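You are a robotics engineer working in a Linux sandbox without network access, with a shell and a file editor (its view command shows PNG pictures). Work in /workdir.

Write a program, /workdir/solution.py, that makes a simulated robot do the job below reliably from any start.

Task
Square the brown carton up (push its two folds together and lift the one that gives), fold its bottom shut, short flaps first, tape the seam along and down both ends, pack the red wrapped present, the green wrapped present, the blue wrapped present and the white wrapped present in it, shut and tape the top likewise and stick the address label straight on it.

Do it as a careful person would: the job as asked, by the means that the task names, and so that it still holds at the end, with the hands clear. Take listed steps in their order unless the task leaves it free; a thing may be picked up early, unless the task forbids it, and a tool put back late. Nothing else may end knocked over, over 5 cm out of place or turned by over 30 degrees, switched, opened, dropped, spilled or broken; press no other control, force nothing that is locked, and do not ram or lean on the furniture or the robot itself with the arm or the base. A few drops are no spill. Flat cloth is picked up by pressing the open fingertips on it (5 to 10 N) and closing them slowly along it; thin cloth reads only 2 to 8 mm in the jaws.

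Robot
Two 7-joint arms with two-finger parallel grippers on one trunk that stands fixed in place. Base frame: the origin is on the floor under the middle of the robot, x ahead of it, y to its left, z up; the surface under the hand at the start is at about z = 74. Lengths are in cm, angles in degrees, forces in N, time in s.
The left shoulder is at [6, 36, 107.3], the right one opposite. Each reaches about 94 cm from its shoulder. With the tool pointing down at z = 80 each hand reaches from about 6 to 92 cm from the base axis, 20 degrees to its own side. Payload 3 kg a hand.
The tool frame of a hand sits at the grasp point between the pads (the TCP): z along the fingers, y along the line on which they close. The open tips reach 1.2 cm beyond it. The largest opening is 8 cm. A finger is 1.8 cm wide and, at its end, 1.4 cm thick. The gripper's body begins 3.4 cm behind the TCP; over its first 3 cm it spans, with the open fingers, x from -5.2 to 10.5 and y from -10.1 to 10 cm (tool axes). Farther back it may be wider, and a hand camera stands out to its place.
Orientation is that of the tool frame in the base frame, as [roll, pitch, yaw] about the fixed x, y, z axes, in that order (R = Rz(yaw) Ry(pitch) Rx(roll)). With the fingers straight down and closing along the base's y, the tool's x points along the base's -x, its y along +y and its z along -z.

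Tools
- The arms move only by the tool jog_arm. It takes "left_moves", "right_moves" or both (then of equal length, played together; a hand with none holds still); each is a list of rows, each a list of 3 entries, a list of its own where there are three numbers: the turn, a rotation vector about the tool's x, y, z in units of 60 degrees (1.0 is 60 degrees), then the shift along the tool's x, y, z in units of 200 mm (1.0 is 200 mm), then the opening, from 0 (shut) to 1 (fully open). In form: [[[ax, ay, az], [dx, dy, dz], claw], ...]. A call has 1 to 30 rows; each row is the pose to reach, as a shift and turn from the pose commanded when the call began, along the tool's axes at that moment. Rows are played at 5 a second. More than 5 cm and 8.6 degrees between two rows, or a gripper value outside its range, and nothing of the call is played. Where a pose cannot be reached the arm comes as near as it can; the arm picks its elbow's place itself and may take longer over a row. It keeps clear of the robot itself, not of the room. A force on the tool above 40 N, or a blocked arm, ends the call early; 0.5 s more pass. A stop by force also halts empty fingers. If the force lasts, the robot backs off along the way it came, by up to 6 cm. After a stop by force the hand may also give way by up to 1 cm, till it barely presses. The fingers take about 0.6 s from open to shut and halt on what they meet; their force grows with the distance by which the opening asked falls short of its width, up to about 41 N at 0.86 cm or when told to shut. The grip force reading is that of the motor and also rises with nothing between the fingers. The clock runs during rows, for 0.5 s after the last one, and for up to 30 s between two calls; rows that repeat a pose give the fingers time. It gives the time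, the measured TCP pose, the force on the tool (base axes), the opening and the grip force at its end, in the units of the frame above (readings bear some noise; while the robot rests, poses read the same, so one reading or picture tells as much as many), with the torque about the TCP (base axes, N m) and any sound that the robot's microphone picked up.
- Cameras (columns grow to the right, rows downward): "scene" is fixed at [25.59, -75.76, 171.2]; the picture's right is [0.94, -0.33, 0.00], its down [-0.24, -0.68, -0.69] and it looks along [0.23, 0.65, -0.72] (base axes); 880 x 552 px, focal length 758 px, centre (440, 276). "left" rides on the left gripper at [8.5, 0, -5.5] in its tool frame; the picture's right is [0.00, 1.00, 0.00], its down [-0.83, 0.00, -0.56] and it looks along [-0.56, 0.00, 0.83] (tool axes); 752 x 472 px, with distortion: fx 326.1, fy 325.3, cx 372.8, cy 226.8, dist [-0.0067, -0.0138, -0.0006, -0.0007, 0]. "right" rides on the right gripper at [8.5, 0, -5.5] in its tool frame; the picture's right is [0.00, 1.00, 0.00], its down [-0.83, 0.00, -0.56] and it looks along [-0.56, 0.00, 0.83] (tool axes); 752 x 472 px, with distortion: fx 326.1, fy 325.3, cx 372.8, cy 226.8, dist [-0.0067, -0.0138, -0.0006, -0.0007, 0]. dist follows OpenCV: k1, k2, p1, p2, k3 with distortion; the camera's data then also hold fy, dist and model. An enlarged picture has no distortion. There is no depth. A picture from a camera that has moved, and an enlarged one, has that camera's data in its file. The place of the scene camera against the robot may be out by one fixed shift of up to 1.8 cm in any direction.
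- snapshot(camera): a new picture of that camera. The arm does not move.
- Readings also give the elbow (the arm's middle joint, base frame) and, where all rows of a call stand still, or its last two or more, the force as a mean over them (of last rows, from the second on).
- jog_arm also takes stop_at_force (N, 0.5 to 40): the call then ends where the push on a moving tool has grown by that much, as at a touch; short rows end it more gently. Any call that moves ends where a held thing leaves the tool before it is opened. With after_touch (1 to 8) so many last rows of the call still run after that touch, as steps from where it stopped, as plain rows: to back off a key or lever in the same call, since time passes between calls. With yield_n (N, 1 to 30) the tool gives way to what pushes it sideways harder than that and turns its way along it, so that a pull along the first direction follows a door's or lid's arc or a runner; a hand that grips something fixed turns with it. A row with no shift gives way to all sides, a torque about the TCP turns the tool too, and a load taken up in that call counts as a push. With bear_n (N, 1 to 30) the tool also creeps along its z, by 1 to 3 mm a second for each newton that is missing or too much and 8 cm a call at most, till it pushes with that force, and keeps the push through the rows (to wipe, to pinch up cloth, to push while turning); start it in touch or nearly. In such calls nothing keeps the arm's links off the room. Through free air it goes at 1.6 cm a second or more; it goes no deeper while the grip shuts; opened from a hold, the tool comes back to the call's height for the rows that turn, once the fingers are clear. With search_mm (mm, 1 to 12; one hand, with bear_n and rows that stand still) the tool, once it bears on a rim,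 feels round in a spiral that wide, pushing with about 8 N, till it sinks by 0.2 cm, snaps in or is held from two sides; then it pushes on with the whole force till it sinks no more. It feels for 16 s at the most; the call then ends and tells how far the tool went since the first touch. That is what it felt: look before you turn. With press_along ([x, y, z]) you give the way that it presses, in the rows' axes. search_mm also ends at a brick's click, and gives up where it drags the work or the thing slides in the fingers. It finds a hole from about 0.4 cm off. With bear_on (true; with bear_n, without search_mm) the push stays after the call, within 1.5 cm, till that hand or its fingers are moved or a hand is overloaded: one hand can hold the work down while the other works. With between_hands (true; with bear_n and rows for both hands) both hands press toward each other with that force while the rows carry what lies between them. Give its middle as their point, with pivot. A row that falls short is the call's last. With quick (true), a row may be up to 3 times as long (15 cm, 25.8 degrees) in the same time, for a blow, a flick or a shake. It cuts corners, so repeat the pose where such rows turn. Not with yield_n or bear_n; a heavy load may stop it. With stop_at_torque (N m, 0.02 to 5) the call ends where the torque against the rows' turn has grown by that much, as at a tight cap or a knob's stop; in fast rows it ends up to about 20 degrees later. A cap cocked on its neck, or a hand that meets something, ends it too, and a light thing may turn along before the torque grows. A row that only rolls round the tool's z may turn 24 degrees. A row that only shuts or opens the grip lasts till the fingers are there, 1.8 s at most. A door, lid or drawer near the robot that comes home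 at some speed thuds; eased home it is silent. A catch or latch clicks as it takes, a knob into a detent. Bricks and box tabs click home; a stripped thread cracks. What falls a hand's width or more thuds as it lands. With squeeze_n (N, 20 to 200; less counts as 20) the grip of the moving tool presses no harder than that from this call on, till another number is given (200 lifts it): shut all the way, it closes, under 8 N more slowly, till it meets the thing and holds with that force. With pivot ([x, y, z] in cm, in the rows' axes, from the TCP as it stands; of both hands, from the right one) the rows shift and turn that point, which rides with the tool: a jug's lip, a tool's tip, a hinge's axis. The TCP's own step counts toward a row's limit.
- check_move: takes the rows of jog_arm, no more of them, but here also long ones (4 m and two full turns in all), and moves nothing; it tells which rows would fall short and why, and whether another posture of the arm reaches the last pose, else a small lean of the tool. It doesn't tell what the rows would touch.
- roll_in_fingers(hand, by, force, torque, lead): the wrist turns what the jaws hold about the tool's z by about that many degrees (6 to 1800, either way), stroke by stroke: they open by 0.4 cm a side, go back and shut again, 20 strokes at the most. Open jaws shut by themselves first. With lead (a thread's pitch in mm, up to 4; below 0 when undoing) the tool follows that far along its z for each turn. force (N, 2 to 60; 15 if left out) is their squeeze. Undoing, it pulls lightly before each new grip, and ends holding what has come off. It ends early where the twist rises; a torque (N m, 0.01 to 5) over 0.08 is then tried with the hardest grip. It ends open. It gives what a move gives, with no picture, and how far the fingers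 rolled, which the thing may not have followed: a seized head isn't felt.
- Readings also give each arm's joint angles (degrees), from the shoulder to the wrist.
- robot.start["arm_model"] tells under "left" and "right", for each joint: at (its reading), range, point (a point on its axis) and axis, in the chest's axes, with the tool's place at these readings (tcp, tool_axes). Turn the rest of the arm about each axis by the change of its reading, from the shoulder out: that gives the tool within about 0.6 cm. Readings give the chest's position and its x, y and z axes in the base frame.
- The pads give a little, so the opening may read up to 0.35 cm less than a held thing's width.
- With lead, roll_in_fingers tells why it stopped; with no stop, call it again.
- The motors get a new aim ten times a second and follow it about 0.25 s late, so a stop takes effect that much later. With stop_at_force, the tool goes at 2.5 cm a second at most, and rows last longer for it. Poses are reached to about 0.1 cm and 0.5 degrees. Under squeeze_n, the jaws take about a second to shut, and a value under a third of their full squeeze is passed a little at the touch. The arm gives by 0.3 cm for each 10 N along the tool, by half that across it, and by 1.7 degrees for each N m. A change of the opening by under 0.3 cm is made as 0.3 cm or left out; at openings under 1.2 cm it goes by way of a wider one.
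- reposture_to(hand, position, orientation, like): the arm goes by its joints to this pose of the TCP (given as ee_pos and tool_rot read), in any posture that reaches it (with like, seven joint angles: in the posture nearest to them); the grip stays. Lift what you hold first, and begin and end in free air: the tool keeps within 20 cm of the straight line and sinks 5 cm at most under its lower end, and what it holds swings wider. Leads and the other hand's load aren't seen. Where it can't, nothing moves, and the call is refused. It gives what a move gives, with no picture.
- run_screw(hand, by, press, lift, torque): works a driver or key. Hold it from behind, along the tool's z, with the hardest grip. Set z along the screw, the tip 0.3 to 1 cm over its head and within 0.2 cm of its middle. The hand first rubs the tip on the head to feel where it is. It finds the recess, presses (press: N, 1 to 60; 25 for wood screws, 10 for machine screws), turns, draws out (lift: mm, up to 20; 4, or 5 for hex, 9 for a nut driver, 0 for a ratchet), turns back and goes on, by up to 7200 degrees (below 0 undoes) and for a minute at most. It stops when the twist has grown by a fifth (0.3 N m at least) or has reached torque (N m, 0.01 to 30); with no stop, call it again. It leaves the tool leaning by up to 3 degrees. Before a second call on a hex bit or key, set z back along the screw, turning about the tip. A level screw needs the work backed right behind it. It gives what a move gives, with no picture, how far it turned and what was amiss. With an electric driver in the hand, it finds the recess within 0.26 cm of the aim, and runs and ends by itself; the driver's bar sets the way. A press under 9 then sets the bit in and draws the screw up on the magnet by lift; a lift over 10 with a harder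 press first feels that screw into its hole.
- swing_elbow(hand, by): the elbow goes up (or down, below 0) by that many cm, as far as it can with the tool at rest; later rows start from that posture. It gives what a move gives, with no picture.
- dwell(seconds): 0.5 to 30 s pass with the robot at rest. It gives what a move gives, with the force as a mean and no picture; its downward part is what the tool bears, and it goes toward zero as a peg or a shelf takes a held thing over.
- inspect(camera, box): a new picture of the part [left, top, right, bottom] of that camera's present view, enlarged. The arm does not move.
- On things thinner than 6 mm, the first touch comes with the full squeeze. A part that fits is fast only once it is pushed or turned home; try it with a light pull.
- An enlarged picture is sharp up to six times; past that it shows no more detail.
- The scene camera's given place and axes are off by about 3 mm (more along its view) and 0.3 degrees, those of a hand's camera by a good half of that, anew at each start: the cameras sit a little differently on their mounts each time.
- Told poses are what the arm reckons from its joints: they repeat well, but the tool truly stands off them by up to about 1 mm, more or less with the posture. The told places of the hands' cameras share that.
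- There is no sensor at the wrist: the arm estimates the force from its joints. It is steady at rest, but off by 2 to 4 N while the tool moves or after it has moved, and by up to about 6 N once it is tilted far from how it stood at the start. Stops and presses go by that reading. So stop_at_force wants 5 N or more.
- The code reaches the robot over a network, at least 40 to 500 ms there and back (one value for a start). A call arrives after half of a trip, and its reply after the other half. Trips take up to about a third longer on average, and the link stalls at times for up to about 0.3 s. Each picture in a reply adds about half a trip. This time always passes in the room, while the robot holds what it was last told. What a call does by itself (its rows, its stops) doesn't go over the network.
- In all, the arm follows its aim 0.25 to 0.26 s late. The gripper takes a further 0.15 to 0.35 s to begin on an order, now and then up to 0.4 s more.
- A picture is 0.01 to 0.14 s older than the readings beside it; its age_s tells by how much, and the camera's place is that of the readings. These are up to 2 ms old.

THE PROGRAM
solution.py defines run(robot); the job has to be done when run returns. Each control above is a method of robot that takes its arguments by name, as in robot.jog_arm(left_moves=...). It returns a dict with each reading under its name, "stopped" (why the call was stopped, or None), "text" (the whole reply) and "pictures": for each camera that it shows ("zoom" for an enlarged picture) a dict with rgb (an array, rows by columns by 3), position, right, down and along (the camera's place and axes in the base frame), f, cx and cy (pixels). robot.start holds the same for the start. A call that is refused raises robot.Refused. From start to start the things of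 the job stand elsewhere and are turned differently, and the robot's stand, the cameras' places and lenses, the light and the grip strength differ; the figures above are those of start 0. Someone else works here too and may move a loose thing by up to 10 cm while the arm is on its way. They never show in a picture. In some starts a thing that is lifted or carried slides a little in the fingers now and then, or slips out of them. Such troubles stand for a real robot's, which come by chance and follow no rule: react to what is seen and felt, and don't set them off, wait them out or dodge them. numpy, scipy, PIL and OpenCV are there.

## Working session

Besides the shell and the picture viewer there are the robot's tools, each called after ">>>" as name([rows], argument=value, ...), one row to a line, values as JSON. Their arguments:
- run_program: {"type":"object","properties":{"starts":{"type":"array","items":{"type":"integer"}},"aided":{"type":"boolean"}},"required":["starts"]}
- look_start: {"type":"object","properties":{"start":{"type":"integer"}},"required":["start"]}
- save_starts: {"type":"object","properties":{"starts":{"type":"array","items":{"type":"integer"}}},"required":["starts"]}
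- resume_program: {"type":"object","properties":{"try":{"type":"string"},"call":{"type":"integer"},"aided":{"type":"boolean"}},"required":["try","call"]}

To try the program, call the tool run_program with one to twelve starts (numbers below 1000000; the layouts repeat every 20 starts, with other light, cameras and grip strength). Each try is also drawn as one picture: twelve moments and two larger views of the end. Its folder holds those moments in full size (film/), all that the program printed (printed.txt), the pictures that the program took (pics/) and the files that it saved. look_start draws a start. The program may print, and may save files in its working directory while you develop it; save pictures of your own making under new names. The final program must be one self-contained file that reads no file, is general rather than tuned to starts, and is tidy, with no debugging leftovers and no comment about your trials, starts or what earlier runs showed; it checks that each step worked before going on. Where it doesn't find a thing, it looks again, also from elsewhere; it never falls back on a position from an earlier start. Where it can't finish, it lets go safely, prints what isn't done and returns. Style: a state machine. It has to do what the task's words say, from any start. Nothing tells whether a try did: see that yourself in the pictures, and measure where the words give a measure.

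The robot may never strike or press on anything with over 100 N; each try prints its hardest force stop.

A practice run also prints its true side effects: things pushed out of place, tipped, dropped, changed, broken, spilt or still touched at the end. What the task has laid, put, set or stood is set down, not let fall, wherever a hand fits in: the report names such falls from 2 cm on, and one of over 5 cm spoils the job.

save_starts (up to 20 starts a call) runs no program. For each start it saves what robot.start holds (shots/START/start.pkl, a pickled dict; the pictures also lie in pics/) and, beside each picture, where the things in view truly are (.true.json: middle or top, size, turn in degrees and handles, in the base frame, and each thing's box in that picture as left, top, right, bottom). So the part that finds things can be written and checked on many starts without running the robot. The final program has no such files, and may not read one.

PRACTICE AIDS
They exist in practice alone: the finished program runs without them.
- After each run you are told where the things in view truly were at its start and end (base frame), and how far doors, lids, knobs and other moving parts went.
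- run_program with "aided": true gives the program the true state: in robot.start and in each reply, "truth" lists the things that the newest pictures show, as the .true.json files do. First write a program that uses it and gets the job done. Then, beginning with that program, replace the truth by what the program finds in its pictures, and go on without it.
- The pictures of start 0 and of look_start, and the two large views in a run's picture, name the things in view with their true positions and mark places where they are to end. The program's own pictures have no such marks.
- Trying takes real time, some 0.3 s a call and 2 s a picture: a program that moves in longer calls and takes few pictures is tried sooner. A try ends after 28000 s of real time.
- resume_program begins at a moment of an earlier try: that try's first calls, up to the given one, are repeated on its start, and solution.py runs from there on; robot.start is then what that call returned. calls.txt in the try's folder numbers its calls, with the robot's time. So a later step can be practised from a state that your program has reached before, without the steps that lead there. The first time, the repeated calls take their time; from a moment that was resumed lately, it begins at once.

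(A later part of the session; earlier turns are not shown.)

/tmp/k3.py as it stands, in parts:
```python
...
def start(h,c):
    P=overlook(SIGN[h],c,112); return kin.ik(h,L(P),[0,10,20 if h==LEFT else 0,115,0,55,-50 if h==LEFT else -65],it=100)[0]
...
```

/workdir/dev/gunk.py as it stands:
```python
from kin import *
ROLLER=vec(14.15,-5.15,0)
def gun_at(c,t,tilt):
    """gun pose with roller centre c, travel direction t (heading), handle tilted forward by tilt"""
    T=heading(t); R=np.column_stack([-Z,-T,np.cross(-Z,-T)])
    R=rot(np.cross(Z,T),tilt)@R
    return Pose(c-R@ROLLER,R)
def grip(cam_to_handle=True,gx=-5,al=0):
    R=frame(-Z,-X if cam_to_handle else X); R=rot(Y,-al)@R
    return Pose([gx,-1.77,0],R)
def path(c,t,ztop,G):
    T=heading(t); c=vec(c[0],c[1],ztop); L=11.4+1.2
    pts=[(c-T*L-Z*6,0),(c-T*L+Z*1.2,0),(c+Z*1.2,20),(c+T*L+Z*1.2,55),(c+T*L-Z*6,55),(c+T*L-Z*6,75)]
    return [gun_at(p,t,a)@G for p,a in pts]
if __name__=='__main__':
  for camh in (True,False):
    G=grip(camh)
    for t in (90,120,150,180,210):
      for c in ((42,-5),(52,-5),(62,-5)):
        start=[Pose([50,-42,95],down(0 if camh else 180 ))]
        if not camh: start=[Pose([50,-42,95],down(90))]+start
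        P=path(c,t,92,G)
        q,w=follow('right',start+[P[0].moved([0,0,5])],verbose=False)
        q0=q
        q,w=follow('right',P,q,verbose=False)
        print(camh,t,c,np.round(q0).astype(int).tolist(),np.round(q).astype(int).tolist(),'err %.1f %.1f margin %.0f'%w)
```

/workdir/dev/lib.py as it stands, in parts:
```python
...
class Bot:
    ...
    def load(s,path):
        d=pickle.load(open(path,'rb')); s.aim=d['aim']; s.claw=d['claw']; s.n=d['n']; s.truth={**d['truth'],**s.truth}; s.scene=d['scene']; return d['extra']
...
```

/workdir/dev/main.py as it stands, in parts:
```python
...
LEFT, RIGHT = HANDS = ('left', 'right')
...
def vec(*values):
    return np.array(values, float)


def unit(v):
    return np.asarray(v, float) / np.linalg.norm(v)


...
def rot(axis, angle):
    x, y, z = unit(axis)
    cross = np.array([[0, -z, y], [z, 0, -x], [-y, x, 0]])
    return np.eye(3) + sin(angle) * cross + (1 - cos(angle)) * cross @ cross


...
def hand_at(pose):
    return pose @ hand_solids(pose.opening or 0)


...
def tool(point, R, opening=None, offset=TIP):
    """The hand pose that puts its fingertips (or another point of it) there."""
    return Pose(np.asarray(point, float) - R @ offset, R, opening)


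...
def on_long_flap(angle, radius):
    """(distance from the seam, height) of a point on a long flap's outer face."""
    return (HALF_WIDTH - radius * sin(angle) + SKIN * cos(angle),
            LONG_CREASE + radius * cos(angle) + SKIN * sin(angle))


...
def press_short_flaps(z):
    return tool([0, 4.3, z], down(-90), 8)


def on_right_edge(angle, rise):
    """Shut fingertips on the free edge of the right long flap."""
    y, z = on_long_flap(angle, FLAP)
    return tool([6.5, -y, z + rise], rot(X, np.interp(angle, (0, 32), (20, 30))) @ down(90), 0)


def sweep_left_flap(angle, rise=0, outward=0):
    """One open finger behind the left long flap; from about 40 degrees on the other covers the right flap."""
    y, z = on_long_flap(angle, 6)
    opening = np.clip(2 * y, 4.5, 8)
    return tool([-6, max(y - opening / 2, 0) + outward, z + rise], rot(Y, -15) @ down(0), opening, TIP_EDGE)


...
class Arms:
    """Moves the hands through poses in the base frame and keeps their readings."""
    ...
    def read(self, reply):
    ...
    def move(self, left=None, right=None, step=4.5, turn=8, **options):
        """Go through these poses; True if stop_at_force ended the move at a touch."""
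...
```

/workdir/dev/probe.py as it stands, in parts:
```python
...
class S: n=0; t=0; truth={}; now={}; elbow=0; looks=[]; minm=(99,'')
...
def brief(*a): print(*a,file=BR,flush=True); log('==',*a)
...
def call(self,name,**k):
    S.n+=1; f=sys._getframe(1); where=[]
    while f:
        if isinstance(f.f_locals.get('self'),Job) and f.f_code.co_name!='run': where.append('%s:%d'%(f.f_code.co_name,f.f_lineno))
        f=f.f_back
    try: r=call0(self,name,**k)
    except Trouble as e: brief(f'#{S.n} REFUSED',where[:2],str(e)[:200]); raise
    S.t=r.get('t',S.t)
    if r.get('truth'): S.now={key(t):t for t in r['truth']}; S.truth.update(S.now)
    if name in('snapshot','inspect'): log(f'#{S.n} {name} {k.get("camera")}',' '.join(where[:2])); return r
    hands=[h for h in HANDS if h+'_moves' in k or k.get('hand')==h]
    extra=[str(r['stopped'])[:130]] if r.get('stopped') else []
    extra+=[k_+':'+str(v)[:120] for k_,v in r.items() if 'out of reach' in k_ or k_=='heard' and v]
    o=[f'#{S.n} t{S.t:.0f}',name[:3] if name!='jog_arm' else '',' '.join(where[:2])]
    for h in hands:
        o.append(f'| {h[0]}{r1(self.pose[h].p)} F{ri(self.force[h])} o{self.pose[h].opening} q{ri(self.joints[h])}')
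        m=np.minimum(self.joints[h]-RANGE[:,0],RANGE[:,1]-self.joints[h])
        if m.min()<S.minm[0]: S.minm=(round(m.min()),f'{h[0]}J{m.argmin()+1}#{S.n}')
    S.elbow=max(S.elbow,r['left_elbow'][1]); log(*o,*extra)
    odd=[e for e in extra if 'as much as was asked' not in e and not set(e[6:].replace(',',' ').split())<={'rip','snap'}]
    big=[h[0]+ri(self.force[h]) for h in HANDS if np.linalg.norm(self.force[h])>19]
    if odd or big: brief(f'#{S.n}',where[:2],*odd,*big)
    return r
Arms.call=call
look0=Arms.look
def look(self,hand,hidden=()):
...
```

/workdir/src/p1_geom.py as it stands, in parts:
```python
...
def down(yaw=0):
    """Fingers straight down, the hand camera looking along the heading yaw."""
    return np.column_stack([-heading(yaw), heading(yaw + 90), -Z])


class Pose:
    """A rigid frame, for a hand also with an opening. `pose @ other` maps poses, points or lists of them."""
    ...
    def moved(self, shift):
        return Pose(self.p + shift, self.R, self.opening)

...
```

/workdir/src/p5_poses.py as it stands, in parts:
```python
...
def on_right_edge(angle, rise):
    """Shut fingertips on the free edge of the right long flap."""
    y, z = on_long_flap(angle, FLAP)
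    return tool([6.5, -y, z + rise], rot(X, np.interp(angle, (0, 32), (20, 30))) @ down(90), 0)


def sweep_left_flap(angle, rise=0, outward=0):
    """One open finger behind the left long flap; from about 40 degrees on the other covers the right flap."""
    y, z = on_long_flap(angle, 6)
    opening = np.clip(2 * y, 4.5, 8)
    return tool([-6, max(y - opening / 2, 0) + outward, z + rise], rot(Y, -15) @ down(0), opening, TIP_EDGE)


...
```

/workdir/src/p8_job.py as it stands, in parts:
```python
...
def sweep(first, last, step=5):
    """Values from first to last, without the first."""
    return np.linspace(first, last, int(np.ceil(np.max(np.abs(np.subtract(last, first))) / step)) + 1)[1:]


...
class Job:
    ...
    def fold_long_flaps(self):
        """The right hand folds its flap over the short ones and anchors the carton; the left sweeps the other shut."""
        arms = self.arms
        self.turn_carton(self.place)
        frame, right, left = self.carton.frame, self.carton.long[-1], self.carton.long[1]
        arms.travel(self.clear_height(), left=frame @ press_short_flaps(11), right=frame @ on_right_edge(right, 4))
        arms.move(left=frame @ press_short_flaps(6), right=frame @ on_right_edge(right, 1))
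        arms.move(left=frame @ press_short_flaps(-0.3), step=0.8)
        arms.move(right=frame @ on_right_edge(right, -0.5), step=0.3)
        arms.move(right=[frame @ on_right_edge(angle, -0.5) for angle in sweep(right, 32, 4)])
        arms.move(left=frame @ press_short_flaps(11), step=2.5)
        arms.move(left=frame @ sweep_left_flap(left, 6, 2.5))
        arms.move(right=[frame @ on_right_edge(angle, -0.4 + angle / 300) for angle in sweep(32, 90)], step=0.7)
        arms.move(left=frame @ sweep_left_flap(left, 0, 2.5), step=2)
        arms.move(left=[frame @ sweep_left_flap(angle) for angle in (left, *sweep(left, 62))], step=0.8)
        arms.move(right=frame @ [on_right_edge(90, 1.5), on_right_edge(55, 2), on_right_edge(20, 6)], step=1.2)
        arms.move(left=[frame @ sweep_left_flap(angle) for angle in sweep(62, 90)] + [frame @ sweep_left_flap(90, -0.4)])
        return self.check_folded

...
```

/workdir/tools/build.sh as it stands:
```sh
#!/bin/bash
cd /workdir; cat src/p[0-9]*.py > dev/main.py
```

```bash
cd /workdir; cat > dev/gap.py <<'E'
from main import *
from scipy.optimize import nnls
NAMES='f1 f2 body box cam wrist'.split()
def dist(A,B):
    D=(A[:,None]-B[None]).reshape(-1,3)
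    w,_=nnls(np.vstack([D.T,1e3*np.ones(len(D))]),vec(0,0,0,1e3),maxiter=3000); return np.linalg.norm(w@D/w.sum())
def gap(L,R,limit=6):
    best=(limit,'')
    for a,A in zip(NAMES,hand_at(L)):
        for b,B in zip(NAMES,hand_at(R)):
            ca,cb=A.mean(0),B.mean(0); u=unit(cb-ca)
            if (B@u).min()-(A@u).max()>best[0]: continue
            d=dist(A[::2] if a=='wrist' else A,B[::2] if b=='wrist' else B)
            if d<best[0]: best=(round(d,1),a+'-'+b)
    return best
E
cat > /tmp/g.py <<'E'
import sys; sys.path.insert(0,'/workdir/dev')
from gap import *
print('s10',[ (z,gap(press_short_flaps(z),on_right_edge(32,-0.5))) for z in (-0.3,1,2,2.8,4,6,8,11)])
print('s0',[ (a,gap(sweep_left_flap(a),on_right_edge(90,-0.1))) for a in (0,10,20,30,40,50,62)], gap(sweep_left_flap(0,0,2.5),on_right_edge(90,-0.1)))
E
python3 /tmp/g.py; grep -n "def rim_pose" -B1 -A14 dev/job.py;  grep -n "def fold_long(" -A22 dev/job.py
```

```text
s10 [(-0.3, (np.float64(2.8), 'wrist-box')), (1, (np.float64(2.8), 'wrist-box')), (2, (np.float64(2.5), 'box-box')), (2.8, (np.float64(1.8), 'box-box')), (4, (np.float64(1.0), 'box-box')), (6, (np.float64(1.0), 'box-box')), (8, (np.float64(1.0), 'box-box')), (11, (np.float64(2.2), 'box-box'))]
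s0 [(0, (np.float64(0.7), 'f2-body')), (10, (np.float64(0.7), 'f2-body')), (20, (np.float64(0.7), 'f2-body')), (30, (np.float64(0.7), 'f2-body')), (40, (np.float64(0.7), 'f2-body')), (50, (np.float64(0.7), 'f2-body')), (62, (np.float64(0.3), 'box-body'))] (np.float64(1.1), 'body-body')
164-    t=np.radians(a); return r*vec(np.sin(t),np.cos(t))+0.2*vec(-np.cos(t),np.sin(t))
165:def rim_pose(K,a,dz,T=20,u=6.5,r=7.5):
166-    s,z=flap_point(a,r)
167-    return (K@tool([u,-7.7+s,0.35+z+dz],rot(X,T)@down(90)),0)
168-def sweep_pose(K,a,dz=0,out=0,x=-6,r=6.0):
169-    s,z=flap_point(a,r); c=float(np.interp(a,[0,50,90],[8,7,4.5]))
170-    return (K@tool([x,7.7-s-c/2+out,0.35+z+dz],rot(Y,-15)@down(0),vec(0.9,0,1.2)),c)
171-def fold_long2(b,K):
172-    press=lambda z: (K@tool([0,4.3,z],down(-90)),8)
173-    b.go(left=press(11),right=rim_pose(K,0,4)); b.go(left=press(6),right=rim_pose(K,0,1))
174-    b.go(left=press(-0.3),step=0.8)
175-    b.go(right=rim_pose(K,0,-0.5),step=0.3)
176-    b.go(right=[rim_pose(K,a,-0.5,20+a/3) for a in np.linspace(0,32,9)[1:]]); b.snap('left'); b.show('first')
177-    b.go(left=press(11),step=2.5)
178-    b.go(left=[sweep_pose(K,0,6,2.5)])
179-    b.go(right=[rim_pose(K,a,-0.4,30) for a in np.linspace(32,80,11)[1:]]+[rim_pose(K,80,0.2,40),rim_pose(K,85,0.2,40,r=6),rim_pose(K,90,0.3,40,r=5),rim_pose(K,90,-0.1,40,r=5)],step=0.7); b.snap('left'); b.show('anchored')
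63:def fold_long(b,K):
64-    press=lambda z: (K@tool([0,4,z],down(-90)),8)
65-    b.go(left=press(11),right=edge_pose(K,-1,0,11)); b.go(left=press(6),right=edge_pose(K,-1,0,8.5))
66-    b.go(left=press(0.3),step=0.8)
67-    start_long(b,K,'right',-1); b.snap('left'); b.show('first')
68-    b.go(left=[press(11),edge_pose(K,1,0,11),edge_pose(K,1,0,8.5)],right=[long_arc(K,-1,65,6.4,55)]+[long_arc(K,-1,a,6.2,55) for a in (75,85)])
69-    start_long(b,K,'left',1); b.snap('left'); b.show('second')
70-    b.go(left=[long_arc(K,1,a,6.2,55) for a in (70,75,80,85,88,90)],right=[long_arc(K,-1,a,6.2,55) for a in (85,85,85,85,88,90)]); b.snap('left'); b.show('both')
71-    b.go(left=[long_arc(K,1,a,6.2,55) for a in (75,60,40)]+[long_pose(K,1,0,11)],right=[long_arc(K,-1,a,6.2,55) for a in (75,60,40)]+[long_pose(K,-1,0,11)],step=1.5)
72-    b.snap('left'); b.show('rest')
73-from gunk import gun_at, grip as gun_grip
74-def hold_pose(K,x,z,T=20,c=5): return (K@tool([x,0,z],rot(Y,-T)@down(0),vec(0.9,0,1.2)),c)
75-def squeeze_pose(C,side,tilt,gap,c=8):
76-    """C: frame on the turning axis, turning with the carton; fingertips gap outside the long wall"""
77-    R=rot(X,-side*(90-tilt))@down(-90*side)
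78-    return (C@tool([0,side*(7.9+gap),0.9*(1-np.clip(tilt/5,-1,1))*0-0.0],R,TIP)).moved(C.R@vec(0,side*0.9*abs(np.sin(np.radians(tilt))),0)),c
79-def flip(b,centre,H,top=91.9,zg=85.2,T=15,g0=-0.8):
80-    C=lambda z,a: Pose([centre[0],centre[1],z],rot(Z,H)@rot(Y,a))
81-    def both(*a,**k): return b.go(**{h:[squeeze_pose(C(z,t),s,T*np.cos(np.radians(t)),g) for z,t,g in a] for h,s in (('left',1),('right',-1))},**k)
82-    both((zg+14,0,4)); both((zg,0,2),step=3); both((zg,0,0.3),(zg,0,g0),step=0.4)
83-    both((92.5,0,g0),step=1.5)
84-    both(*[(92.5,a,g0) for a in np.linspace(0,90,16)[1:]]); b.snap('left'); b.show('90')
85-    both(*[(92.5,a,g0) for a in np.linspace(90,180,16)[1:]]); b.snap('left'); b.show('180')
```

```bash
cd /workdir; cat > /tmp/g.py <<'E'
import sys; sys.path.insert(0,'/workdir/dev')
from gap import *
def edge(angle,rise,x,spin):
    y,z=on_long_flap(angle,FLAP)
    return tool([x,-y,z+rise],rot(X,np.interp(angle,(0,32),(20,30)))@down(90+spin),0)
def sw(angle,x,lean,rise=0,outward=0):
    y, z = on_long_flap(angle, 6)
    opening = np.clip(2 * y, 4.5, 8)
    return tool([x, max(y - opening / 2, 0) + outward, z + rise], rot(Y, -lean) @ down(0), opening, TIP_EDGE)
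f=lambda g:'%.1f %s'%g
for xr,spin,xl,lean in ((6.5,0,-6,15),(8,0,-7,15),(8,0,-7,22),(7.5,15,-7,20),(7.5,20,-7,20),(8,15,-7,20),(7,25,-7,20)):
    print(xr,spin,xl,lean,'| sweep',f(min(gap(sw(a,xl,lean),edge(90,-0.1,xr,spin)) for a in range(0,56,5))),
     '| leave',f(min(gap(sw(55,xl,lean),edge(a,r,xr,spin)) for a,r in ((90,1.5),(75,1.7),(55,2),(40,4),(20,6)))),
     '| fold',f(min(gap(sw(0,xl,lean,6,2.5),edge(a,0,xr,spin)) for a in range(32,91,10))),
     '| press',f(min(gap(press_short_flaps(-0.3),edge(a,-0.5,xr,spin)) for a in range(0,33,8))),
     '| lift',f(min(gap(press_short_flaps(z).moved((-min(max(z-1,0),4),min(max(z-1,0)/3,1.5),0)),edge(32,-0.5,xr,spin)) for z in range(0,12))),
     'low %.1f'%(hand_at(edge(90,0,xr,spin))[2][:,2].min()))
E
python3 /tmp/g.py
```

```text
6.5 0 -6 15 | sweep 0.6 box-body | leave 0.0 box-body | fold 2.9 body-body | press 2.8 wrist-box | lift 2.8 wrist-box low 3.6
8 0 -7 15 | sweep 0.9 box-body | leave 0.2 box-body | fold 4.4 body-body | press 3.7 wrist-box | lift 3.5 box-body low 3.6
8 0 -7 22 | sweep 1.6 box-body | leave 1.1 box-body | fold 4.9 body-body | press 3.7 wrist-box | lift 3.5 box-body low 3.6
7.5 15 -7 20 | sweep 2.6 f2-body | leave 1.9 box-body | fold 6.0  | press 3.4 wrist-box | lift 3.0 box-box low 2.3
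7.5 20 -7 20 | sweep 2.7 f2-body | leave 2.7 box-body | fold 6.0  | press 3.7 wrist-box | lift 3.0 box-box low 1.9
8 15 -7 20 | sweep 3.1 f2-body | leave 2.0 box-body | fold 6.0  | press 3.6 wrist-box | lift 3.2 box-box low 2.3
7 25 -7 20 | sweep 2.4 f2-body | leave 2.4 f2-body | fold 6.0  | press 3.5 box-f1 | lift 3.0 box-box low 1.5
```

```bash
cd /workdir; python3 - <<'E'
import re
def sub(f,a,b):
    s=open(f).read(); assert s.count(a)==1,(f,a,s.count(a)); open(f,'w').write(s.replace(a,b))
sub('src/p5_poses.py',"return tool([6.5, -y, z + rise], rot(X, np.interp(angle, (0, 32), (20, 30))) @ down(90), 0)","return tool([7.5, -y, z + rise], rot(X, np.interp(angle, (0, 32), (20, 30))) @ down(110), 0)")
sub('src/p5_poses.py',"tool([-6, max(y - opening / 2, 0) + outward, z + rise], rot(Y, -15) @ down(0)","tool([-7, max(y - opening / 2, 0) + outward, z + rise], rot(Y, -20) @ down(0)")
sub('src/p8_job.py',"        arms.move(left=frame @ press_short_flaps(11), step=2.5)\n","        arms.move(left=frame @ [press_short_flaps(1), press_short_flaps(5).moved((-4, 1.3, 0)),\n                                press_short_flaps(11).moved((-4, 1.5, 0))], step=2.5)\n")
sub('src/p8_job.py',"sweep(left, 62))","sweep(left, 55))")
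sub('src/p8_job.py',"sweep(62, 90)]","sweep(55, 90)]")
sub('dev/probe.py',"look0=Arms.look","""from gap import gap as handgap
rows0=Arms.rows
def rows(self,paths,step,turn):
    R=rows0(self,paths,step,turn); worst=(3,'')
    for row in R[::2]+R[-1:]:
        p={**self.aim,**row}
        if p[LEFT].gap(p[RIGHT])[0]<32: worst=min(worst,handgap(p[LEFT],p[RIGHT],worst[0]))
    if worst[0]<2.5: brief(f'#{S.n+1} gap',*worst)
    return R
Arms.rows=rows
look0=Arms.look""")
sub('dev/probe.py',"if isinstance(f.f_locals.get('self'),Job) and f.f_code.co_name!='run'","if isinstance(f.f_locals.get('self'),Job) and f.f_code.co_name not in('run','f')")
E
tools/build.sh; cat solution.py
```

```text
import sys; sys.path.insert(0,'/workdir/dev')
import probe
def run(robot):
    probe.run(robot)
```

>>> run_program(starts=[10,17,3,5], aided=true)

```text
start 10: the program ran to its end; ended at 137 s after 65 calls; force stops 0; side effects: none; picture: runs/045_start10/film.png
truly, at the start (base frame, cm): brown carton middle [61.5, -6.0, 74.2], turned -90.0 degrees; wrapped present middle [60.8, 24.4, 76.5], turned -83.0 degrees; brown carton inside top [57.0, -6.0, 81.8], turned -90.0 degrees; wrapped present middle [61.4, 14.4, 76.7], turned -90.0 degrees; wrapped present middle [52.4, 23.8, 76.2], turned -88.0 degrees; wrapped present middle [53.0, 13.8, 76.4], turned -81.0 degrees; address label middle [75.4, 19.5, 81.5], turned -90.0 degrees; brown carton back bottom flap middle [52.6, -21.0, 75.1], turned to 0.0 degrees (shut 90.0, open 0.0); brown carton front bottom flap middle [52.6, -6.0, 74.2], turned to 0.0 degrees (shut 90.0, open 0.0); brown carton right bottom flap middle [53.0, -24.5, 74.4], turned to -0.0 degrees (shut 90.0, open 0.0); brown carton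 left bottom flap middle [53.0, -2.5, 74.8], turned to 0.0 degrees (shut 90.0, open 0.0); brown carton back wall middle [61.5, -21.0, 75.1], turned to 178.0 degrees (shut 90.0, open 0.0); present board middle [56.9, 19.1, 74.4], turned -86.0 degrees; brown carton right wall middle [61.5, -24.5, 74.4], turned to 2.0 degrees (shut 90.0, open 0.0); brown carton left wall middle [61.5, -2.5, 74.8], turned to 2.0 degrees (shut 90.0, open 0.0); brown carton back top flap middle [70.4, -21.0, 75.1], turned to 0.0 degrees (shut 90.0, open 0.0)
truly, at the end (base frame, cm): brown carton middle [52.1, -5.0, 86.6], turned -154.0 degrees; wrapped present middle [60.8, 24.4, 76.5], turned -83.0 degrees; brown carton inside top [55.4, -11.9, 91.1], turned -154.0 degrees; wrapped present middle [61.4, 14.4, 76.7], turned -90.0 degrees; wrapped present middle [52.4, 23.8, 76.2], turned -88.0 degrees; wrapped present middle [53.0, 13.9, 76.4], turned -81.0 degrees; address label middle [75.4, 19.5, 81.5], turned -90.0 degrees; brown carton front bottom flap middle [52.1, -5.1, 95.5], turned to 0.8 degrees (shut 90.0, open 0.0); brown carton back bottom flap middle [56.9, -16.6, 94.3], turned to 47.9 degrees (shut 90.0, open 0.0); brown carton left bottom flap middle [61.7, -8.8, 91.7], turned to 84.6 degrees (shut 90.0, open 0.0); brown carton right bottom flap middle [48.6, -15.4, 91.4], turned to 88.6 degrees (shut 90.0, open 0.0); brown carton left wall middle [65.2, -7.3, 86.6], turned to 87.5 degrees (shut 90.0, open 0.0); brown carton right wall middle [45.1, -16.9, 86.6], turned to 87.5 degrees (shut 90.0, open 0.0); brown carton back wall middle [58.2, -19.2, 86.6], turned to 92.5 degrees (shut 90.0, open 0.0); brown carton right top flap middle [45.1, -16.9, 78.2], turned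 to 1.2 degrees (shut 90.0, open 0.0); brown carton front top flap middle [52.2, -5.1, 77.8], turned to 1.5 degrees (shut 90.0, open 0.0)
truly, parts that move: brown carton back bottom flap turns from 90 (shut) to 0 (open) degrees: 0 at the start, -16.5 to 90.3 on the way, 47.9 at the end; brown carton front bottom flap turns from 90 (shut) to 0 (open) degrees: 0 at the start, -0.6 to 0.8 on the way, 0.8 at the end; brown carton right bottom flap turns from 90 (shut) to 0 (open) degrees: -0 at the start, -0 to 111.8 on the way, 88.6 at the end; brown carton left bottom flap turns from 90 (shut) to 0 (open) degrees: 0 at the start, 0 to 111.5 on the way, 84.6 at the end; brown carton back wall turns from 90 (shut) to 0 (open) degrees: 178 at the start, 55.3 to 178 on the way, 92.5 at the end; brown carton right wall turns from 90 (shut) to 0 (open) degrees: 2 at the start, 2 to 124.7 on the way, 87.5 at the end; brown carton left wall turns from 90 (shut) to 0 (open) degrees: 2 at the start, 2 to 124.7 on the way, 87.5 at the end; brown carton back top flap turns from 90 (shut) to 0 (open) degrees: 0 at the start, -0.6 to 0.9 on the way, -0.6 at the end
fold_long_flaps: left hand out of reach, approached as far as the arm can
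Not done: fold the bottom, tape the bottom, pack the red present, pack the green present, pack the blue present, pack the white present, fold the top, tape the top, stick the label on

start 17: the program ran to its end; ended at 134 s after 65 calls; force stops 0; side effects: none; picture: runs/045_start17/film.png
truly, at the start (base frame, cm): brown carton middle [45.2, -5.4, 74.2], turned -79.0 degrees; wrapped present middle [30.7, 26.0, 76.5], turned 63.0 degrees; brown carton inside top [40.8, -6.2, 81.8], turned -79.0 degrees; wrapped present middle [35.6, 34.7, 76.7], turned 56.0 degrees; wrapped present middle [38.0, 21.9, 76.2], turned 58.0 degrees; wrapped present middle [42.9, 30.6, 76.4], turned 65.0 degrees; address label middle [59.6, 28.8, 81.5], turned -80.0 degrees; present board middle [36.8, 28.3, 74.4], turned 60.0 degrees; label feeder middle [62.1, 29.2, 77.7], turned -80.0 degrees; brown carton left bottom flap middle [36.2, -3.5, 74.8], turned to 0.0 degrees (shut 90.0, open 0.0); brown carton left wall middle [44.5, -1.9, 74.8], turned to 2.0 degrees (shut 90.0, open 0.0); brown carton front bottom flap middle [36.5, -7.1, 74.2], turned to 0.0 degrees (shut 90.0, open 0.0); brown carton left top flap middle [52.9, -0.3, 74.8], turned to 0.0 degrees (shut 90.0, open 0.0); brown carton back bottom flap middle [39.3, -21.8, 75.1], turned to 0.0 degrees (shut 90.0, open 0.0); brown carton back wall middle [48.1, -20.1, 75.1], turned to 178.0 degrees (shut 90.0, open 0.0); brown carton front top flap middle [53.9, -3.7, 74.2], turned to 0.0 degrees (shut 90.0, open 0.0)
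truly, at the end (base frame, cm): brown carton middle [48.5, -6.2, 86.6], turned -147.0 degrees; wrapped present middle [30.7, 26.0, 76.5], turned 63.0 degrees; brown carton inside top [52.7, -12.7, 91.1], turned -147.0 degrees; wrapped present middle [35.6, 34.7, 76.7], turned 56.0 degrees; wrapped present middle [38.0, 21.9, 76.2], turned 58.0 degrees; wrapped present middle [42.9, 30.6, 76.4], turned 65.0 degrees; address label middle [59.6, 28.8, 81.5], turned -80.0 degrees; brown carton front bottom flap middle [48.7, -6.5, 95.5], turned to 5.8 degrees (shut 90.0, open 0.0); brown carton left bottom flap middle [58.5, -8.7, 91.5], turned to 87.2 degrees (shut 90.0, open 0.0); brown carton back bottom flap middle [54.7, -17.0, 94.1], turned to 50.7 degrees (shut 90.0, open 0.0); brown carton right bottom flap middle [46.3, -17.0, 91.4], turned to 88.7 degrees (shut 90.0, open 0.0); brown carton left wall middle [61.8, -6.8, 86.6], turned to 87.5 degrees (shut 90.0, open 0.0); brown carton right wall middle [43.0, -18.9, 86.6], turned to 87.5 degrees (shut 90.0, open 0.0); brown carton back wall middle [56.3, -19.5, 86.6], turned to 92.5 degrees (shut 90.0, open 0.0); brown carton right top flap middle [43.1, -18.9, 78.2], turned to 0.3 degrees (shut 90.0, open 0.0); brown carton front top flap middle [48.5, -6.2, 77.8], turned to 0.1 degrees (shut 90.0, open 0.0)
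truly, parts that move: brown carton left bottom flap turns from 90 (shut) to 0 (open) degrees: 0 at the start, 0 to 112.5 on the way, 87.2 at the end; brown carton left wall turns from 90 (shut) to 0 (open) degrees: 2 at the start, 2 to 124.5 on the way, 87.5 at the end; brown carton front bottom flap turns from 90 (shut) to 0 (open) degrees: 0 at the start, -0.4 to 19 on the way, 5.8 at the end; brown carton left top flap turns from 90 (shut) to 0 (open) degrees: 0 at the start, -0.2 to 0.1 on the way, -0.2 at the end; brown carton back bottom flap turns from 90 (shut) to 0 (open) degrees: 0 at the start, -11.8 to 90.3 on the way, 50.7 at the end; brown carton back wall turns from 90 (shut) to 0 (open) degrees: 178 at the start, 55.5 to 178 on the way, 92.5 at the end; brown carton front top flap turns from 90 (shut) to 0 (open) degrees: 0 at the start, 0 to 3.3 on the way, 0.1 at the end; brown carton right wall turns from 90 (shut) to 0 (open) degrees: 2 at the start, 2 to 124.5 on the way, 87.5 at the end
fold_long_flaps: left hand out of reach, approached as far as the arm can
Not done: fold the bottom, tape the bottom, pack the red present, pack the green present, pack the blue present, pack the white present, fold the top, tape the top, stick the label on

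start 3: the program ran to its end; ended at 150 s after 71 calls; force stops 1, the hardest at 46 N; side effects: none; picture: runs/045_start3/film.png
truly, at the start (base frame, cm): brown carton middle [68.6, 6.0, 74.2], turned -87.0 degrees; wrapped present middle [55.0, 27.5, 76.5], turned 93.0 degrees; brown carton inside top [64.2, 5.8, 81.8], turned -87.0 degrees; wrapped present middle [55.1, 37.5, 76.7], turned 86.0 degrees; wrapped present middle [63.4, 27.4, 76.2], turned 88.0 degrees; wrapped present middle [63.5, 37.4, 76.4], turned 95.0 degrees; address label middle [83.7, 26.4, 81.5], turned -79.0 degrees; present board middle [59.3, 32.4, 74.4], turned 90.0 degrees; brown carton back bottom flap middle [60.4, -9.4, 75.1], turned to 0.0 degrees (shut 90.0, open 0.0); brown carton right bottom flap middle [61.0, -12.9, 74.4], turned to -0.0 degrees (shut 90.0, open 0.0); brown carton back wall middle [69.3, -9.0, 75.1], turned to 178.0 degrees (shut 90.0, open 0.0); brown carton right wall middle [69.5, -12.5, 74.4], turned to 2.0 degrees (shut 90.0, open 0.0); brown carton front bottom flap middle [59.7, 5.6, 74.2], turned to 0.0 degrees (shut 90.0, open 0.0); brown carton left bottom flap middle [60.0, 9.1, 74.8], turned to 0.0 degrees (shut 90.0, open 0.0); brown carton left wall middle [68.5, 9.5, 74.8], turned to 2.0 degrees (shut 90.0, open 0.0); brown carton back top flap middle [78.2, -8.5, 75.1], turned to 0.0 degrees (shut 90.0, open 0.0)
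truly, at the end (base frame, cm): brown carton middle [59.6, 3.9, 86.6], turned -167.0 degrees; wrapped present middle [55.0, 27.5, 76.5], turned 93.0 degrees; brown carton inside top [61.3, -3.6, 91.1], turned -167.0 degrees; wrapped present middle [55.1, 37.5, 76.7], turned 86.0 degrees; wrapped present middle [63.4, 27.4, 76.2], turned 88.0 degrees; wrapped present middle [63.5, 37.4, 76.4], turned 95.0 degrees; address label middle [83.7, 26.4, 81.5], turned -79.0 degrees; brown carton front bottom flap middle [59.8, 3.2, 95.5], turned to 11.2 degrees (shut 90.0, open 0.0); brown carton right bottom flap middle [53.9, -5.4, 91.4], turned to 88.3 degrees (shut 90.0, open 0.0); brown carton back bottom flap middle [61.9, -8.4, 94.2], turned to 49.2 degrees (shut 90.0, open 0.0); brown carton left bottom flap middle [68.3, -1.9, 91.6], turned to 85.4 degrees (shut 90.0, open 0.0); brown carton right wall middle [50.2, -6.1, 86.6], turned to 88.2 degrees (shut 90.0, open 0.0); brown carton left wall middle [72.0, -1.2, 86.6], turned to 88.2 degrees (shut 90.0, open 0.0); brown carton back wall middle [62.6, -11.2, 86.6], turned to 91.8 degrees (shut 90.0, open 0.0); brown carton right top flap middle [50.2, -6.1, 78.2], turned to 0.3 degrees (shut 90.0, open 0.0); brown carton front top flap middle [59.6, 3.8, 77.8], turned to 0.9 degrees (shut 90.0, open 0.0)
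truly, parts that move: brown carton back bottom flap turns from 90 (shut) to 0 (open) degrees: 0 at the start, -11.3 to 90.3 on the way, 49.2 at the end; brown carton right bottom flap turns from 90 (shut) to 0 (open) degrees: -0 at the start, -0 to 110.6 on the way, 88.3 at the end; brown carton back wall turns from 90 (shut) to 0 (open) degrees: 178 at the start, 55.6 to 178 on the way, 91.8 at the end; brown carton right wall turns from 90 (shut) to 0 (open) degrees: 2 at the start, 2 to 124.4 on the way, 88.2 at the end; brown carton front bottom flap turns from 90 (shut) to 0 (open) degrees: 0 at the start, -0.4 to 28.7 on the way, 11.2 at the end; brown carton left bottom flap turns from 90 (shut) to 0 (open) degrees: 0 at the start, 0 to 113.5 on the way, 85.4 at the end; brown carton left wall turns from 90 (shut) to 0 (open) degrees: 2 at the start, 2 to 124.4 on the way, 88.2 at the end; brown carton back top flap turns from 90 (shut) to 0 (open) degrees: 0 at the start, 0 to 1.3 on the way, 1.3 at the end
fold_long_flaps: stopped in row 7 (left hand): the force on the tool passed its limit at 46 N (the readings are from after the stop)
Not done: fold the bottom, tape the bottom, pack the red present, pack the green present, pack the blue present, pack the white present, fold the top, tape the top, stick the label on

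start 5: the program ran to its end; ended at 152 s after 74 calls; force stops 0; side effects: none; picture: runs/045_start5/film.png
truly, at the start (base frame, cm): brown carton middle [52.6, -7.0, 74.2], turned -71.0 degrees; wrapped present middle [53.8, 29.3, 76.5], turned -63.0 degrees; brown carton inside top [48.4, -8.4, 81.8], turned -71.0 degrees; wrapped present middle [57.9, 20.2, 76.7], turned -70.0 degrees; wrapped present middle [46.1, 25.9, 76.2], turned -68.0 degrees; wrapped present middle [50.2, 16.8, 76.4], turned -61.0 degrees; address label middle [71.0, 25.5, 81.5], turned -76.0 degrees; brown carton back top flap middle [65.9, -18.2, 75.1], turned to 0.0 degrees (shut 90.0, open 0.0); present board middle [52.0, 23.0, 74.4], turned -66.0 degrees; brown carton right top flap middle [66.7, -21.7, 74.4], turned to -0.0 degrees (shut 90.0, open 0.0); brown carton back wall middle [57.5, -21.1, 75.1], turned to 178.0 degrees (shut 90.0, open 0.0); brown carton right wall middle [58.7, -24.5, 74.4], turned to 2.0 degrees (shut 90.0, open 0.0); carton leaflet middle [88.4, -8.4, 87.3], turned -98.0 degrees; brown carton back bottom flap middle [49.1, -24.0, 75.1], turned to 0.0 degrees (shut 90.0, open 0.0); brown carton right bottom flap middle [50.7, -27.2, 74.4], turned to -0.0 degrees (shut 90.0, open 0.0); brown carton front top flap middle [61.0, -4.1, 74.2], turned to 0.0 degrees (shut 90.0, open 0.0)
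truly, at the end (base frame, cm): brown carton middle [51.0, -5.2, 86.6], turned -145.0 degrees; wrapped present middle [53.8, 29.3, 76.5], turned -63.0 degrees; brown carton inside top [55.4, -11.5, 91.1], turned -145.0 degrees; wrapped present middle [57.9, 20.2, 76.7], turned -70.0 degrees; wrapped present middle [46.1, 25.9, 76.2], turned -68.0 degrees; wrapped present middle [50.2, 16.8, 76.4], turned -61.0 degrees; address label middle [71.0, 25.5, 81.5], turned -76.0 degrees; brown carton front bottom flap middle [51.1, -5.4, 95.5], turned to 3.9 degrees (shut 90.0, open 0.0); brown carton back bottom flap middle [57.6, -15.8, 94.2], turned to 49.7 degrees (shut 90.0, open 0.0); brown carton left bottom flap middle [61.1, -7.4, 91.7], turned to 85.0 degrees (shut 90.0, open 0.0); brown carton right bottom flap middle [49.2, -16.0, 91.4], turned to 88.6 degrees (shut 90.0, open 0.0); brown carton left wall middle [64.3, -5.3, 86.6], turned to 87.6 degrees (shut 90.0, open 0.0); brown carton right wall middle [46.0, -18.1, 86.6], turned to 87.6 degrees (shut 90.0, open 0.0); brown carton back wall middle [59.3, -18.2, 86.6], turned to 92.4 degrees (shut 90.0, open 0.0); brown carton left top flap middle [64.3, -5.3, 78.2], turned to -0.5 degrees (shut 90.0, open 0.0); brown carton right top flap middle [46.0, -18.1, 78.2], turned to 0.8 degrees (shut 90.0, open 0.0)
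truly, parts that move: brown carton back top flap turns from 90 (shut) to 0 (open) degrees: 0 at the start, -0.2 to 2.1 on the way, 0.6 at the end; brown carton right top flap turns from 90 (shut) to 0 (open) degrees: -0 at the start, -0 to 0.9 on the way, 0.8 at the end; brown carton back wall turns from 90 (shut) to 0 (open) degrees: 178 at the start, 55.6 to 178 on the way, 92.4 at the end; brown carton right wall turns from 90 (shut) to 0 (open) degrees: 2 at the start, 2 to 124.4 on the way, 87.6 at the end; brown carton back bottom flap turns from 90 (shut) to 0 (open) degrees: 0 at the start, -17.4 to 90.3 on the way, 49.7 at the end; brown carton right bottom flap turns from 90 (shut) to 0 (open) degrees: -0 at the start, -0 to 114.8 on the way, 88.6 at the end; brown carton front top flap turns from 90 (shut) to 0 (open) degrees: 0 at the start, 0 to 2.2 on the way, 2.2 at the end; brown carton left wall turns from 90 (shut) to 0 (open) degrees: 2 at the start, 2 to 124.4 on the way, 87.6 at the end
fold_long_flaps: left hand out of reach, approached as far as the arm can
Not done: fold the bottom, tape the bottom, pack the red present, pack the green present, pack the blue present, pack the white present, fold the top, tape the top, stick the label on
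```

```bash
cd /workdir; for s in 10 17 3 5; do echo "--- $s"; sed -n '/>fold_long/,$p' runs/045_start$s/brief.txt | cut -c1-250; done; grep "fold_long_flaps" runs/045_start10/log.txt | cut -c1-200 | tail -12;  grep "fold_long_flaps" runs/045_start3/log.txt | cut -c1-200 | tail -12
```

```text
--- 10
>fold_long_flaps #46 t98 
 #54 carton [55.0,-13.2,20.8] z91 sh5 L[2,-3] S[57,57] m0.87 | err [-0.1,0.1,0.0] -0.2 th87 fB0 bB-1 lB56 rB57 fT1 bT0 lT-1 rT1
#64 ['fold_long_flaps:1131'] left hand out of reach, approached as far as the arm can:row 4 (row 4: the arm would meet the other arm; short by 0.4 cm and 0.0 degrees)
TROUBLE #64 fold_long_flaps left hand out of reach, approached as far as the arm can
END #65 t137 real292 elbow35/54 margin(25, 'lJ7#64') done1
--- 17
>fold_long_flaps #46 t96 
 #54 carton [52.4,-12.4,20.9] z91 sh5 L[-1,1] S[57,57] m0.88 | err [0.1,-0.1,0.0] -0.1 th87 fB-0 bB-0 lB57 rB57 fT1 bT1 lT-0 rT0
#64 ['fold_long_flaps:1131'] left hand out of reach, approached as far as the arm can:row 11 (row 11: the arm would meet the other arm; short by 0.7 cm and 0.0 degrees)
TROUBLE #64 fold_long_flaps left hand out of reach, approached as far as the arm can
END #65 t134 real291 elbow37/59 margin(22, 'lJ4#22') done1
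--- 3
>fold_long_flaps #50 t104 
 #58 carton [60.7,0.4,0.0] z91 sh5 L[0,1] S[57,57] m0.84 | err [-0.0,0.1,0.0] 0.0 th87 fB0 bB-0 lB58 rB56 fT1 bT0 lT-0 rT0
#70 ['fold_long_flaps:1133'] stopped in row 7 (left hand): the force on the tool passed its limit at 46 N (the readings are from after the stop); the commanded
TROUBLE #70 fold_long_flaps stopped in row 7 (left hand): the force on the tool passed its limit at 46 N (the readings are from after the stop)
END #71 t150 real320 elbow37/59 margin(36, 'lJ4#30') done1
--- 5
>fold_long_flaps #55 t113 
 #63 carton [54.5,-11.4,21.5] z91 sh7 L[2,-5] S[57,57] m0.77 | err [-0.1,0.4,0.0] 0.5 th87 fB0 bB-4 lB56 rB58 fT1 bT0 lT-0 rT1
#73 ['fold_long_flaps:1131'] left hand out of reach, approached as far as the arm can:row 10 (row 10: the arm would meet the other arm; short by 0.5 cm and 0.0 degrees)
TROUBLE #73 fold_long_flaps left hand out of reach, approached as far as the arm can
END #74 t152 real329 elbow36/54 margin(21, 'lJ7#73') done1
#55 t116  fold_long_flaps:1121 | l[53.5,-9.2,103.4] F[-1,1,1] o8.0 q[17,23,31,96,-13,64,-18] | r[65.1,-18.7,104.2] F[2,-1,-1] o0.0 q[27,16,-17,103,26,68,-132]
#56 t117  fold_long_flaps:1122 | l[53.5,-9.2,98.6] F[-2,-1,2] o8.0 q[18,26,30,99,-15,59,-17] | r[65.1,-18.7,101.2] F[1,0,-1] o0.0 q[26,18,-17,105,27,65,-134]
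#57 t120  fold_long_flaps:1123 | l[53.5,-9.3,92.4] F[-1,0,6] o7.96 q[19,31,28,102,-18,52,-15]
#58 t121  fold_long_flaps:1124 | r[65.2,-18.8,100.4] F[-1,-2,13] o0.0 q[26,18,-16,106,28,64,-134]
#59 t124  fold_long_flaps:1125 | r[63.7,-14.8,99.1] F[1,0,10] o0.0 q[24,19,-13,106,38,65,-139]
#60 t126  fold_long_flaps:1126 | l[49.2,-9.2,103.5] F[-2,1,0] o8.0 q[17,17,32,104,-10,61,-16]
#61 t129  fold_long_flaps:1128 | l[46.7,-9.7,105.1] F[-2,0,0] o8.0 q[32,10,22,112,-28,56,90]
#62 t132  fold_long_flaps:1129 | r[62.4,-11.4,93.3] F[1,-3,12] o0.0 q[28,24,-13,109,42,58,-140]
#63 t133  fold_long_flaps:1130 | l[46.7,-9.8,99.0] F[-1,1,-1] o8.0 q[33,15,21,115,-33,50,94]
#64 t135  fold_long_flaps:1131 | l[47.5,-11.8,99.0] F[-2,2,0] o8.0 q[34,18,21,110,-33,52,94] left hand out of reach, approached as far as the arm can:row 4 (row 4: the arm would meet the other arm; sh
== #64 ['fold_long_flaps:1131'] left hand out of reach, approached as far as the arm can:row 4 (row 4: the arm would meet the other arm; short by 0.4 cm and 0.0 degrees)
== TROUBLE #64 fold_long_flaps left hand out of reach, approached as far as the arm can
#61 t126  fold_long_flaps:1123 | l[60.7,4.6,92.4] F[2,0,4] o7.92 q[25,24,5,109,-3,48,-58]
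#62 t128  fold_long_flaps:1124 | r[68.2,-7.8,100.4] F[-2,1,9] o0.0 q[24,24,-4,98,26,53,-104]
#63 t130  fold_long_flaps:1125 | r[68.2,-4.1,99.3] F[0,2,9] o0.0 q[21,26,1,98,37,50,-111]
#64 t132  fold_long_flaps:1126 | l[56.6,6.2,103.5] F[0,0,-1] o7.96 q[25,9,6,113,-1,58,-59]
#65 t135  fold_long_flaps:1128 | l[54.1,6.8,105.1] F[1,1,-1] o7.96 q[26,-3,7,131,-18,37,46]
#66 t138  fold_long_flaps:1129 | r[68.2,-0.4,93.3] F[0,0,7] o0.0 q[23,33,3,96,38,44,-111]
#67 t139  fold_long_flaps:1130 | l[54.1,6.8,99.1] F[-1,1,0] o7.96 q[25,2,7,134,-23,29,51]
#68 t143  fold_long_flaps:1131 | l[54.1,0.4,97.2] F[0,6,10] o5.9 q[29,10,8,126,-28,31,60]
#69 t146  fold_long_flaps:1132 | r[68.2,-5.5,105.8] F[2,-1,-2] o0.0 q[23,22,-2,95,30,58,-104]
#70 t148  fold_long_flaps:1133 | l[54.3,0.0,96.4] F[1,0,2] o4.5 q[30,12,8,125,-28,31,61] stopped in row 7 (left hand): the force on the tool passed its limit at 46 N (the readings are from after the s
== #70 ['fold_long_flaps:1133'] stopped in row 7 (left hand): the force on the tool passed its limit at 46 N (the readings are from after the stop); the commanded
== TROUBLE #70 fold_long_flaps stopped in row 7 (left hand): the force on the tool passed its limit at 46 N (the readings are from after the stop)
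```

```bash
cd /workdir; cat >> dev/gap.py <<'E'
import pickle
AM=pickle.load(open('/workdir/shots/0/start.pkl','rb'))['arm_model']
def joints_at(h,q):
    m=AM[h]; R=np.eye(3); p=np.zeros(3); P=[];A=[]
    for i in range(7):
        a=unit(m['axis'][i]); c=np.array(m['point'][i]); P.append(R@c+p+vec(0,0,107.28)); A.append(R@a)
        Q=rot(a,q[i]-m['at'][i]); p=p+R@(c-Q@c); R=R@Q
    return np.array(P),np.array(A),Pose(R@np.array(m['tcp'])+p+vec(0,0,107.28),R@np.array(m['tool_axes']).T,4)
def links(h,q):
    P,A,T=joints_at(h,q); z=T.R[:,2]
    return dict(upper=np.array([P[1],P[3]]),fore=np.array([P[3],P[5]-20*A[4],P[5]]),j6=np.array([P[5]-4*A[5],P[5]+4*A[5],P[6]]),j7=np.array([P[6]-5*z,P[6]+9*z]),cam=hand_at(T)[4],body=hand_at(T)[2])
RAD=dict(upper=6.5,fore=6,j6=5,j7=4.5,cam=0,body=0)
def armgap(ql,qr):
    L,R=links(LEFT,ql),links(RIGHT,qr)
    return min((round(dist(L[a],R[b])-RAD[a]-RAD[b],1),a+'-'+b) for a in L for b in R if RAD[a]+RAD[b]>0)
E
cat > /tmp/g.py <<'E'
import sys,re; sys.path.insert(0,'/workdir/dev')
from gap import *
for run in ('045_start10','045_start17','045_start5','045_start3','044_start0'):
    q={}
    for l in open(f'/workdir/runs/{run}/log.txt'):
        for h,a in re.findall(r'\| ([lr])\[.*?q(\[.*?\])',l): q[h]=eval(a)
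        if len(q)==2 and l[0]=='#':
            g=armgap(q['l'],q['r'])
            if g[0]<5: print(run,l[:34],g,'REACH' if 'reach' in l else '')
E
python3 /tmp/g.py
```

```text
045_start10 #41 t90  fold_short_flaps:1107 | l (np.float64(4.0), 'fore-j7') 
045_start10 #55 t116  fold_long_flaps:1121 | l (np.float64(-4.3), 'fore-j6') 
045_start10 #56 t117  fold_long_flaps:1122 | l (np.float64(-1.2), 'fore-j6') 
045_start10 #57 t120  fold_long_flaps:1123 | l (np.float64(-1.0), 'fore-j7') 
045_start10 #58 t121  fold_long_flaps:1124 | r (np.float64(-1.9), 'fore-j7') 
045_start10 #59 t124  fold_long_flaps:1125 | r (np.float64(-3.3), 'fore-j7') 
045_start10 #60 t126  fold_long_flaps:1126 | l (np.float64(-2.6), 'fore-j6') 
045_start10 #61 t129  fold_long_flaps:1128 | l (np.float64(0.6), 'fore-fore') 
045_start10 #62 t132  fold_long_flaps:1129 | r (np.float64(-5.1), 'fore-fore') 
045_start10 #63 t133  fold_long_flaps:1130 | l (np.float64(1.6), 'fore-fore') 
045_start10 #64 t135  fold_long_flaps:1131 | l (np.float64(-0.6), 'fore-fore') REACH
045_start10 #65 t137  let_go:1373 | l[47.5,-11 (np.float64(1.0), 'fore-fore') 
045_start17 #41 t89  fold_short_flaps:1107 | l (np.float64(4.8), 'fore-body') 
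045_start17 #55 t113  fold_long_flaps:1121 | l (np.float64(-3.1), 'fore-j6') 
045_start17 #56 t114  fold_long_flaps:1122 | l (np.float64(-2.0), 'fore-j7') 
045_start17 #57 t116  fold_long_flaps:1123 | l (np.float64(-1.8), 'fore-j7') 
045_start17 #58 t118  fold_long_flaps:1124 | r (np.float64(-1.8), 'fore-j7') 
045_start17 #59 t120  fold_long_flaps:1125 | r (np.float64(-4.0), 'fore-j7') 
045_start17 #60 t122  fold_long_flaps:1126 | l (np.float64(-2.0), 'fore-j6') 
045_start17 #61 t125  fold_long_flaps:1128 | l (np.float64(1.5), 'fore-fore') 
045_start17 #62 t128  fold_long_flaps:1129 | r (np.float64(-3.7), 'fore-fore') 
045_start17 #63 t129  fold_long_flaps:1130 | l (np.float64(1.4), 'fore-fore') 
045_start17 #64 t132  fold_long_flaps:1131 | l (np.float64(-0.9), 'fore-fore') REACH
045_start17 #65 t134  let_go:1373 | l[45.8,-13 (np.float64(0.4), 'fore-fore') 
045_start5 #50 t106  fold_short_flaps:1107 |  (np.float64(4.3), 'fore-body') 
045_start5 #64 t131  fold_long_flaps:1121 | l (np.float64(-3.3), 'fore-j6') 
045_start5 #65 t132  fold_long_flaps:1122 | l (np.float64(-1.1), 'fore-j7') 
045_start5 #66 t134  fold_long_flaps:1123 | l (np.float64(-0.6), 'fore-j7') 
045_start5 #67 t136  fold_long_flaps:1124 | r (np.float64(-0.3), 'fore-j7') 
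045_start5 #68 t139  fold_long_flaps:1125 | r (np.float64(-3.8), 'fore-j7') 
045_start5 #69 t141  fold_long_flaps:1126 | l (np.float64(-3.1), 'fore-j6') 
045_start5 #70 t144  fold_long_flaps:1128 | l (np.float64(0.4), 'fore-fore') 
045_start5 #71 t147  fold_long_flaps:1129 | r (np.float64(-4.4), 'fore-fore') 
045_start5 #72 t148  fold_long_flaps:1130 | l (np.float64(1.3), 'fore-fore') 
045_start5 #73 t151  fold_long_flaps:1131 | l (np.float64(-2.0), 'fore-fore') REACH
045_start5 #74 t152  let_go:1373 | l[48.0,-12 (np.float64(0.4), 'fore-fore') 
045_start3 #59 t123  fold_long_flaps:1121 | l (np.float64(-0.5), 'fore-j6') 
045_start3 #60 t124  fold_long_flaps:1122 | l (np.float64(-0.8), 'fore-j7') 
045_start3 #61 t126  fold_long_flaps:1123 | l (np.float64(0.2), 'fore-j7') 
045_start3 #62 t128  fold_long_flaps:1124 | r (np.float64(0.1), 'fore-j7') 
045_start3 #63 t130  fold_long_flaps:1125 | r (np.float64(-3.3), 'fore-j7') 
045_start3 #64 t132  fold_long_flaps:1126 | l (np.float64(0.8), 'fore-j6') 
045_start3 #66 t138  fold_long_flaps:1129 | r (np.float64(2.3), 'fore-j6') 
045_start3 #67 t139  fold_long_flaps:1130 | l (np.float64(4.3), 'body-j6') 
045_start3 #68 t143  fold_long_flaps:1131 | l (np.float64(0.8), 'fore-body') 
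045_start3 #71 t150  let_go:1373 | l[54.3,0.1 (np.float64(0.4), 'fore-body') 
044_start0 #60 t127  fold_short_flaps:1107 f: (np.float64(4.0), 'fore-body') 
044_start0 #74 t153  fold_long_flaps:1121 f:1 (np.float64(-2.0), 'fore-j6') 
044_start0 #75 t154  fold_long_flaps:1122 f:1 (np.float64(-1.8), 'fore-j7') 
044_start0 #76 t156  fold_long_flaps:1123 f:1 (np.float64(-1.6), 'fore-j7') 
044_start0 #77 t158  fold_long_flaps:1124 f:1 (np.float64(-0.8), 'fore-j7') 
044_start0 #78 t160  fold_long_flaps:1125 f:1 (np.float64(-5.4), 'fore-j7') 
044_start0 #79 t164  fold_long_flaps:1126 f:1 (np.float64(-5.3), 'fore-j6') 
044_start0 #80 t167  fold_long_flaps:1127 f:1 (np.float64(-5.6), 'fore-fore') 
044_start0 #81 t170  fold_long_flaps:1128 f:1 (np.float64(-8.8), 'fore-fore') 
044_start0 #82 t171  fold_long_flaps:1129 f:1 (np.float64(-6.4), 'fore-fore') 
044_start0 #83 t172  fold_long_flaps:1130 f:1 (np.float64(-7.1), 'fore-fore') REACH
044_start0 #84 t174  let_go:1372 | l[48.0,-4. (np.float64(-5.4), 'fore-fore') 
```

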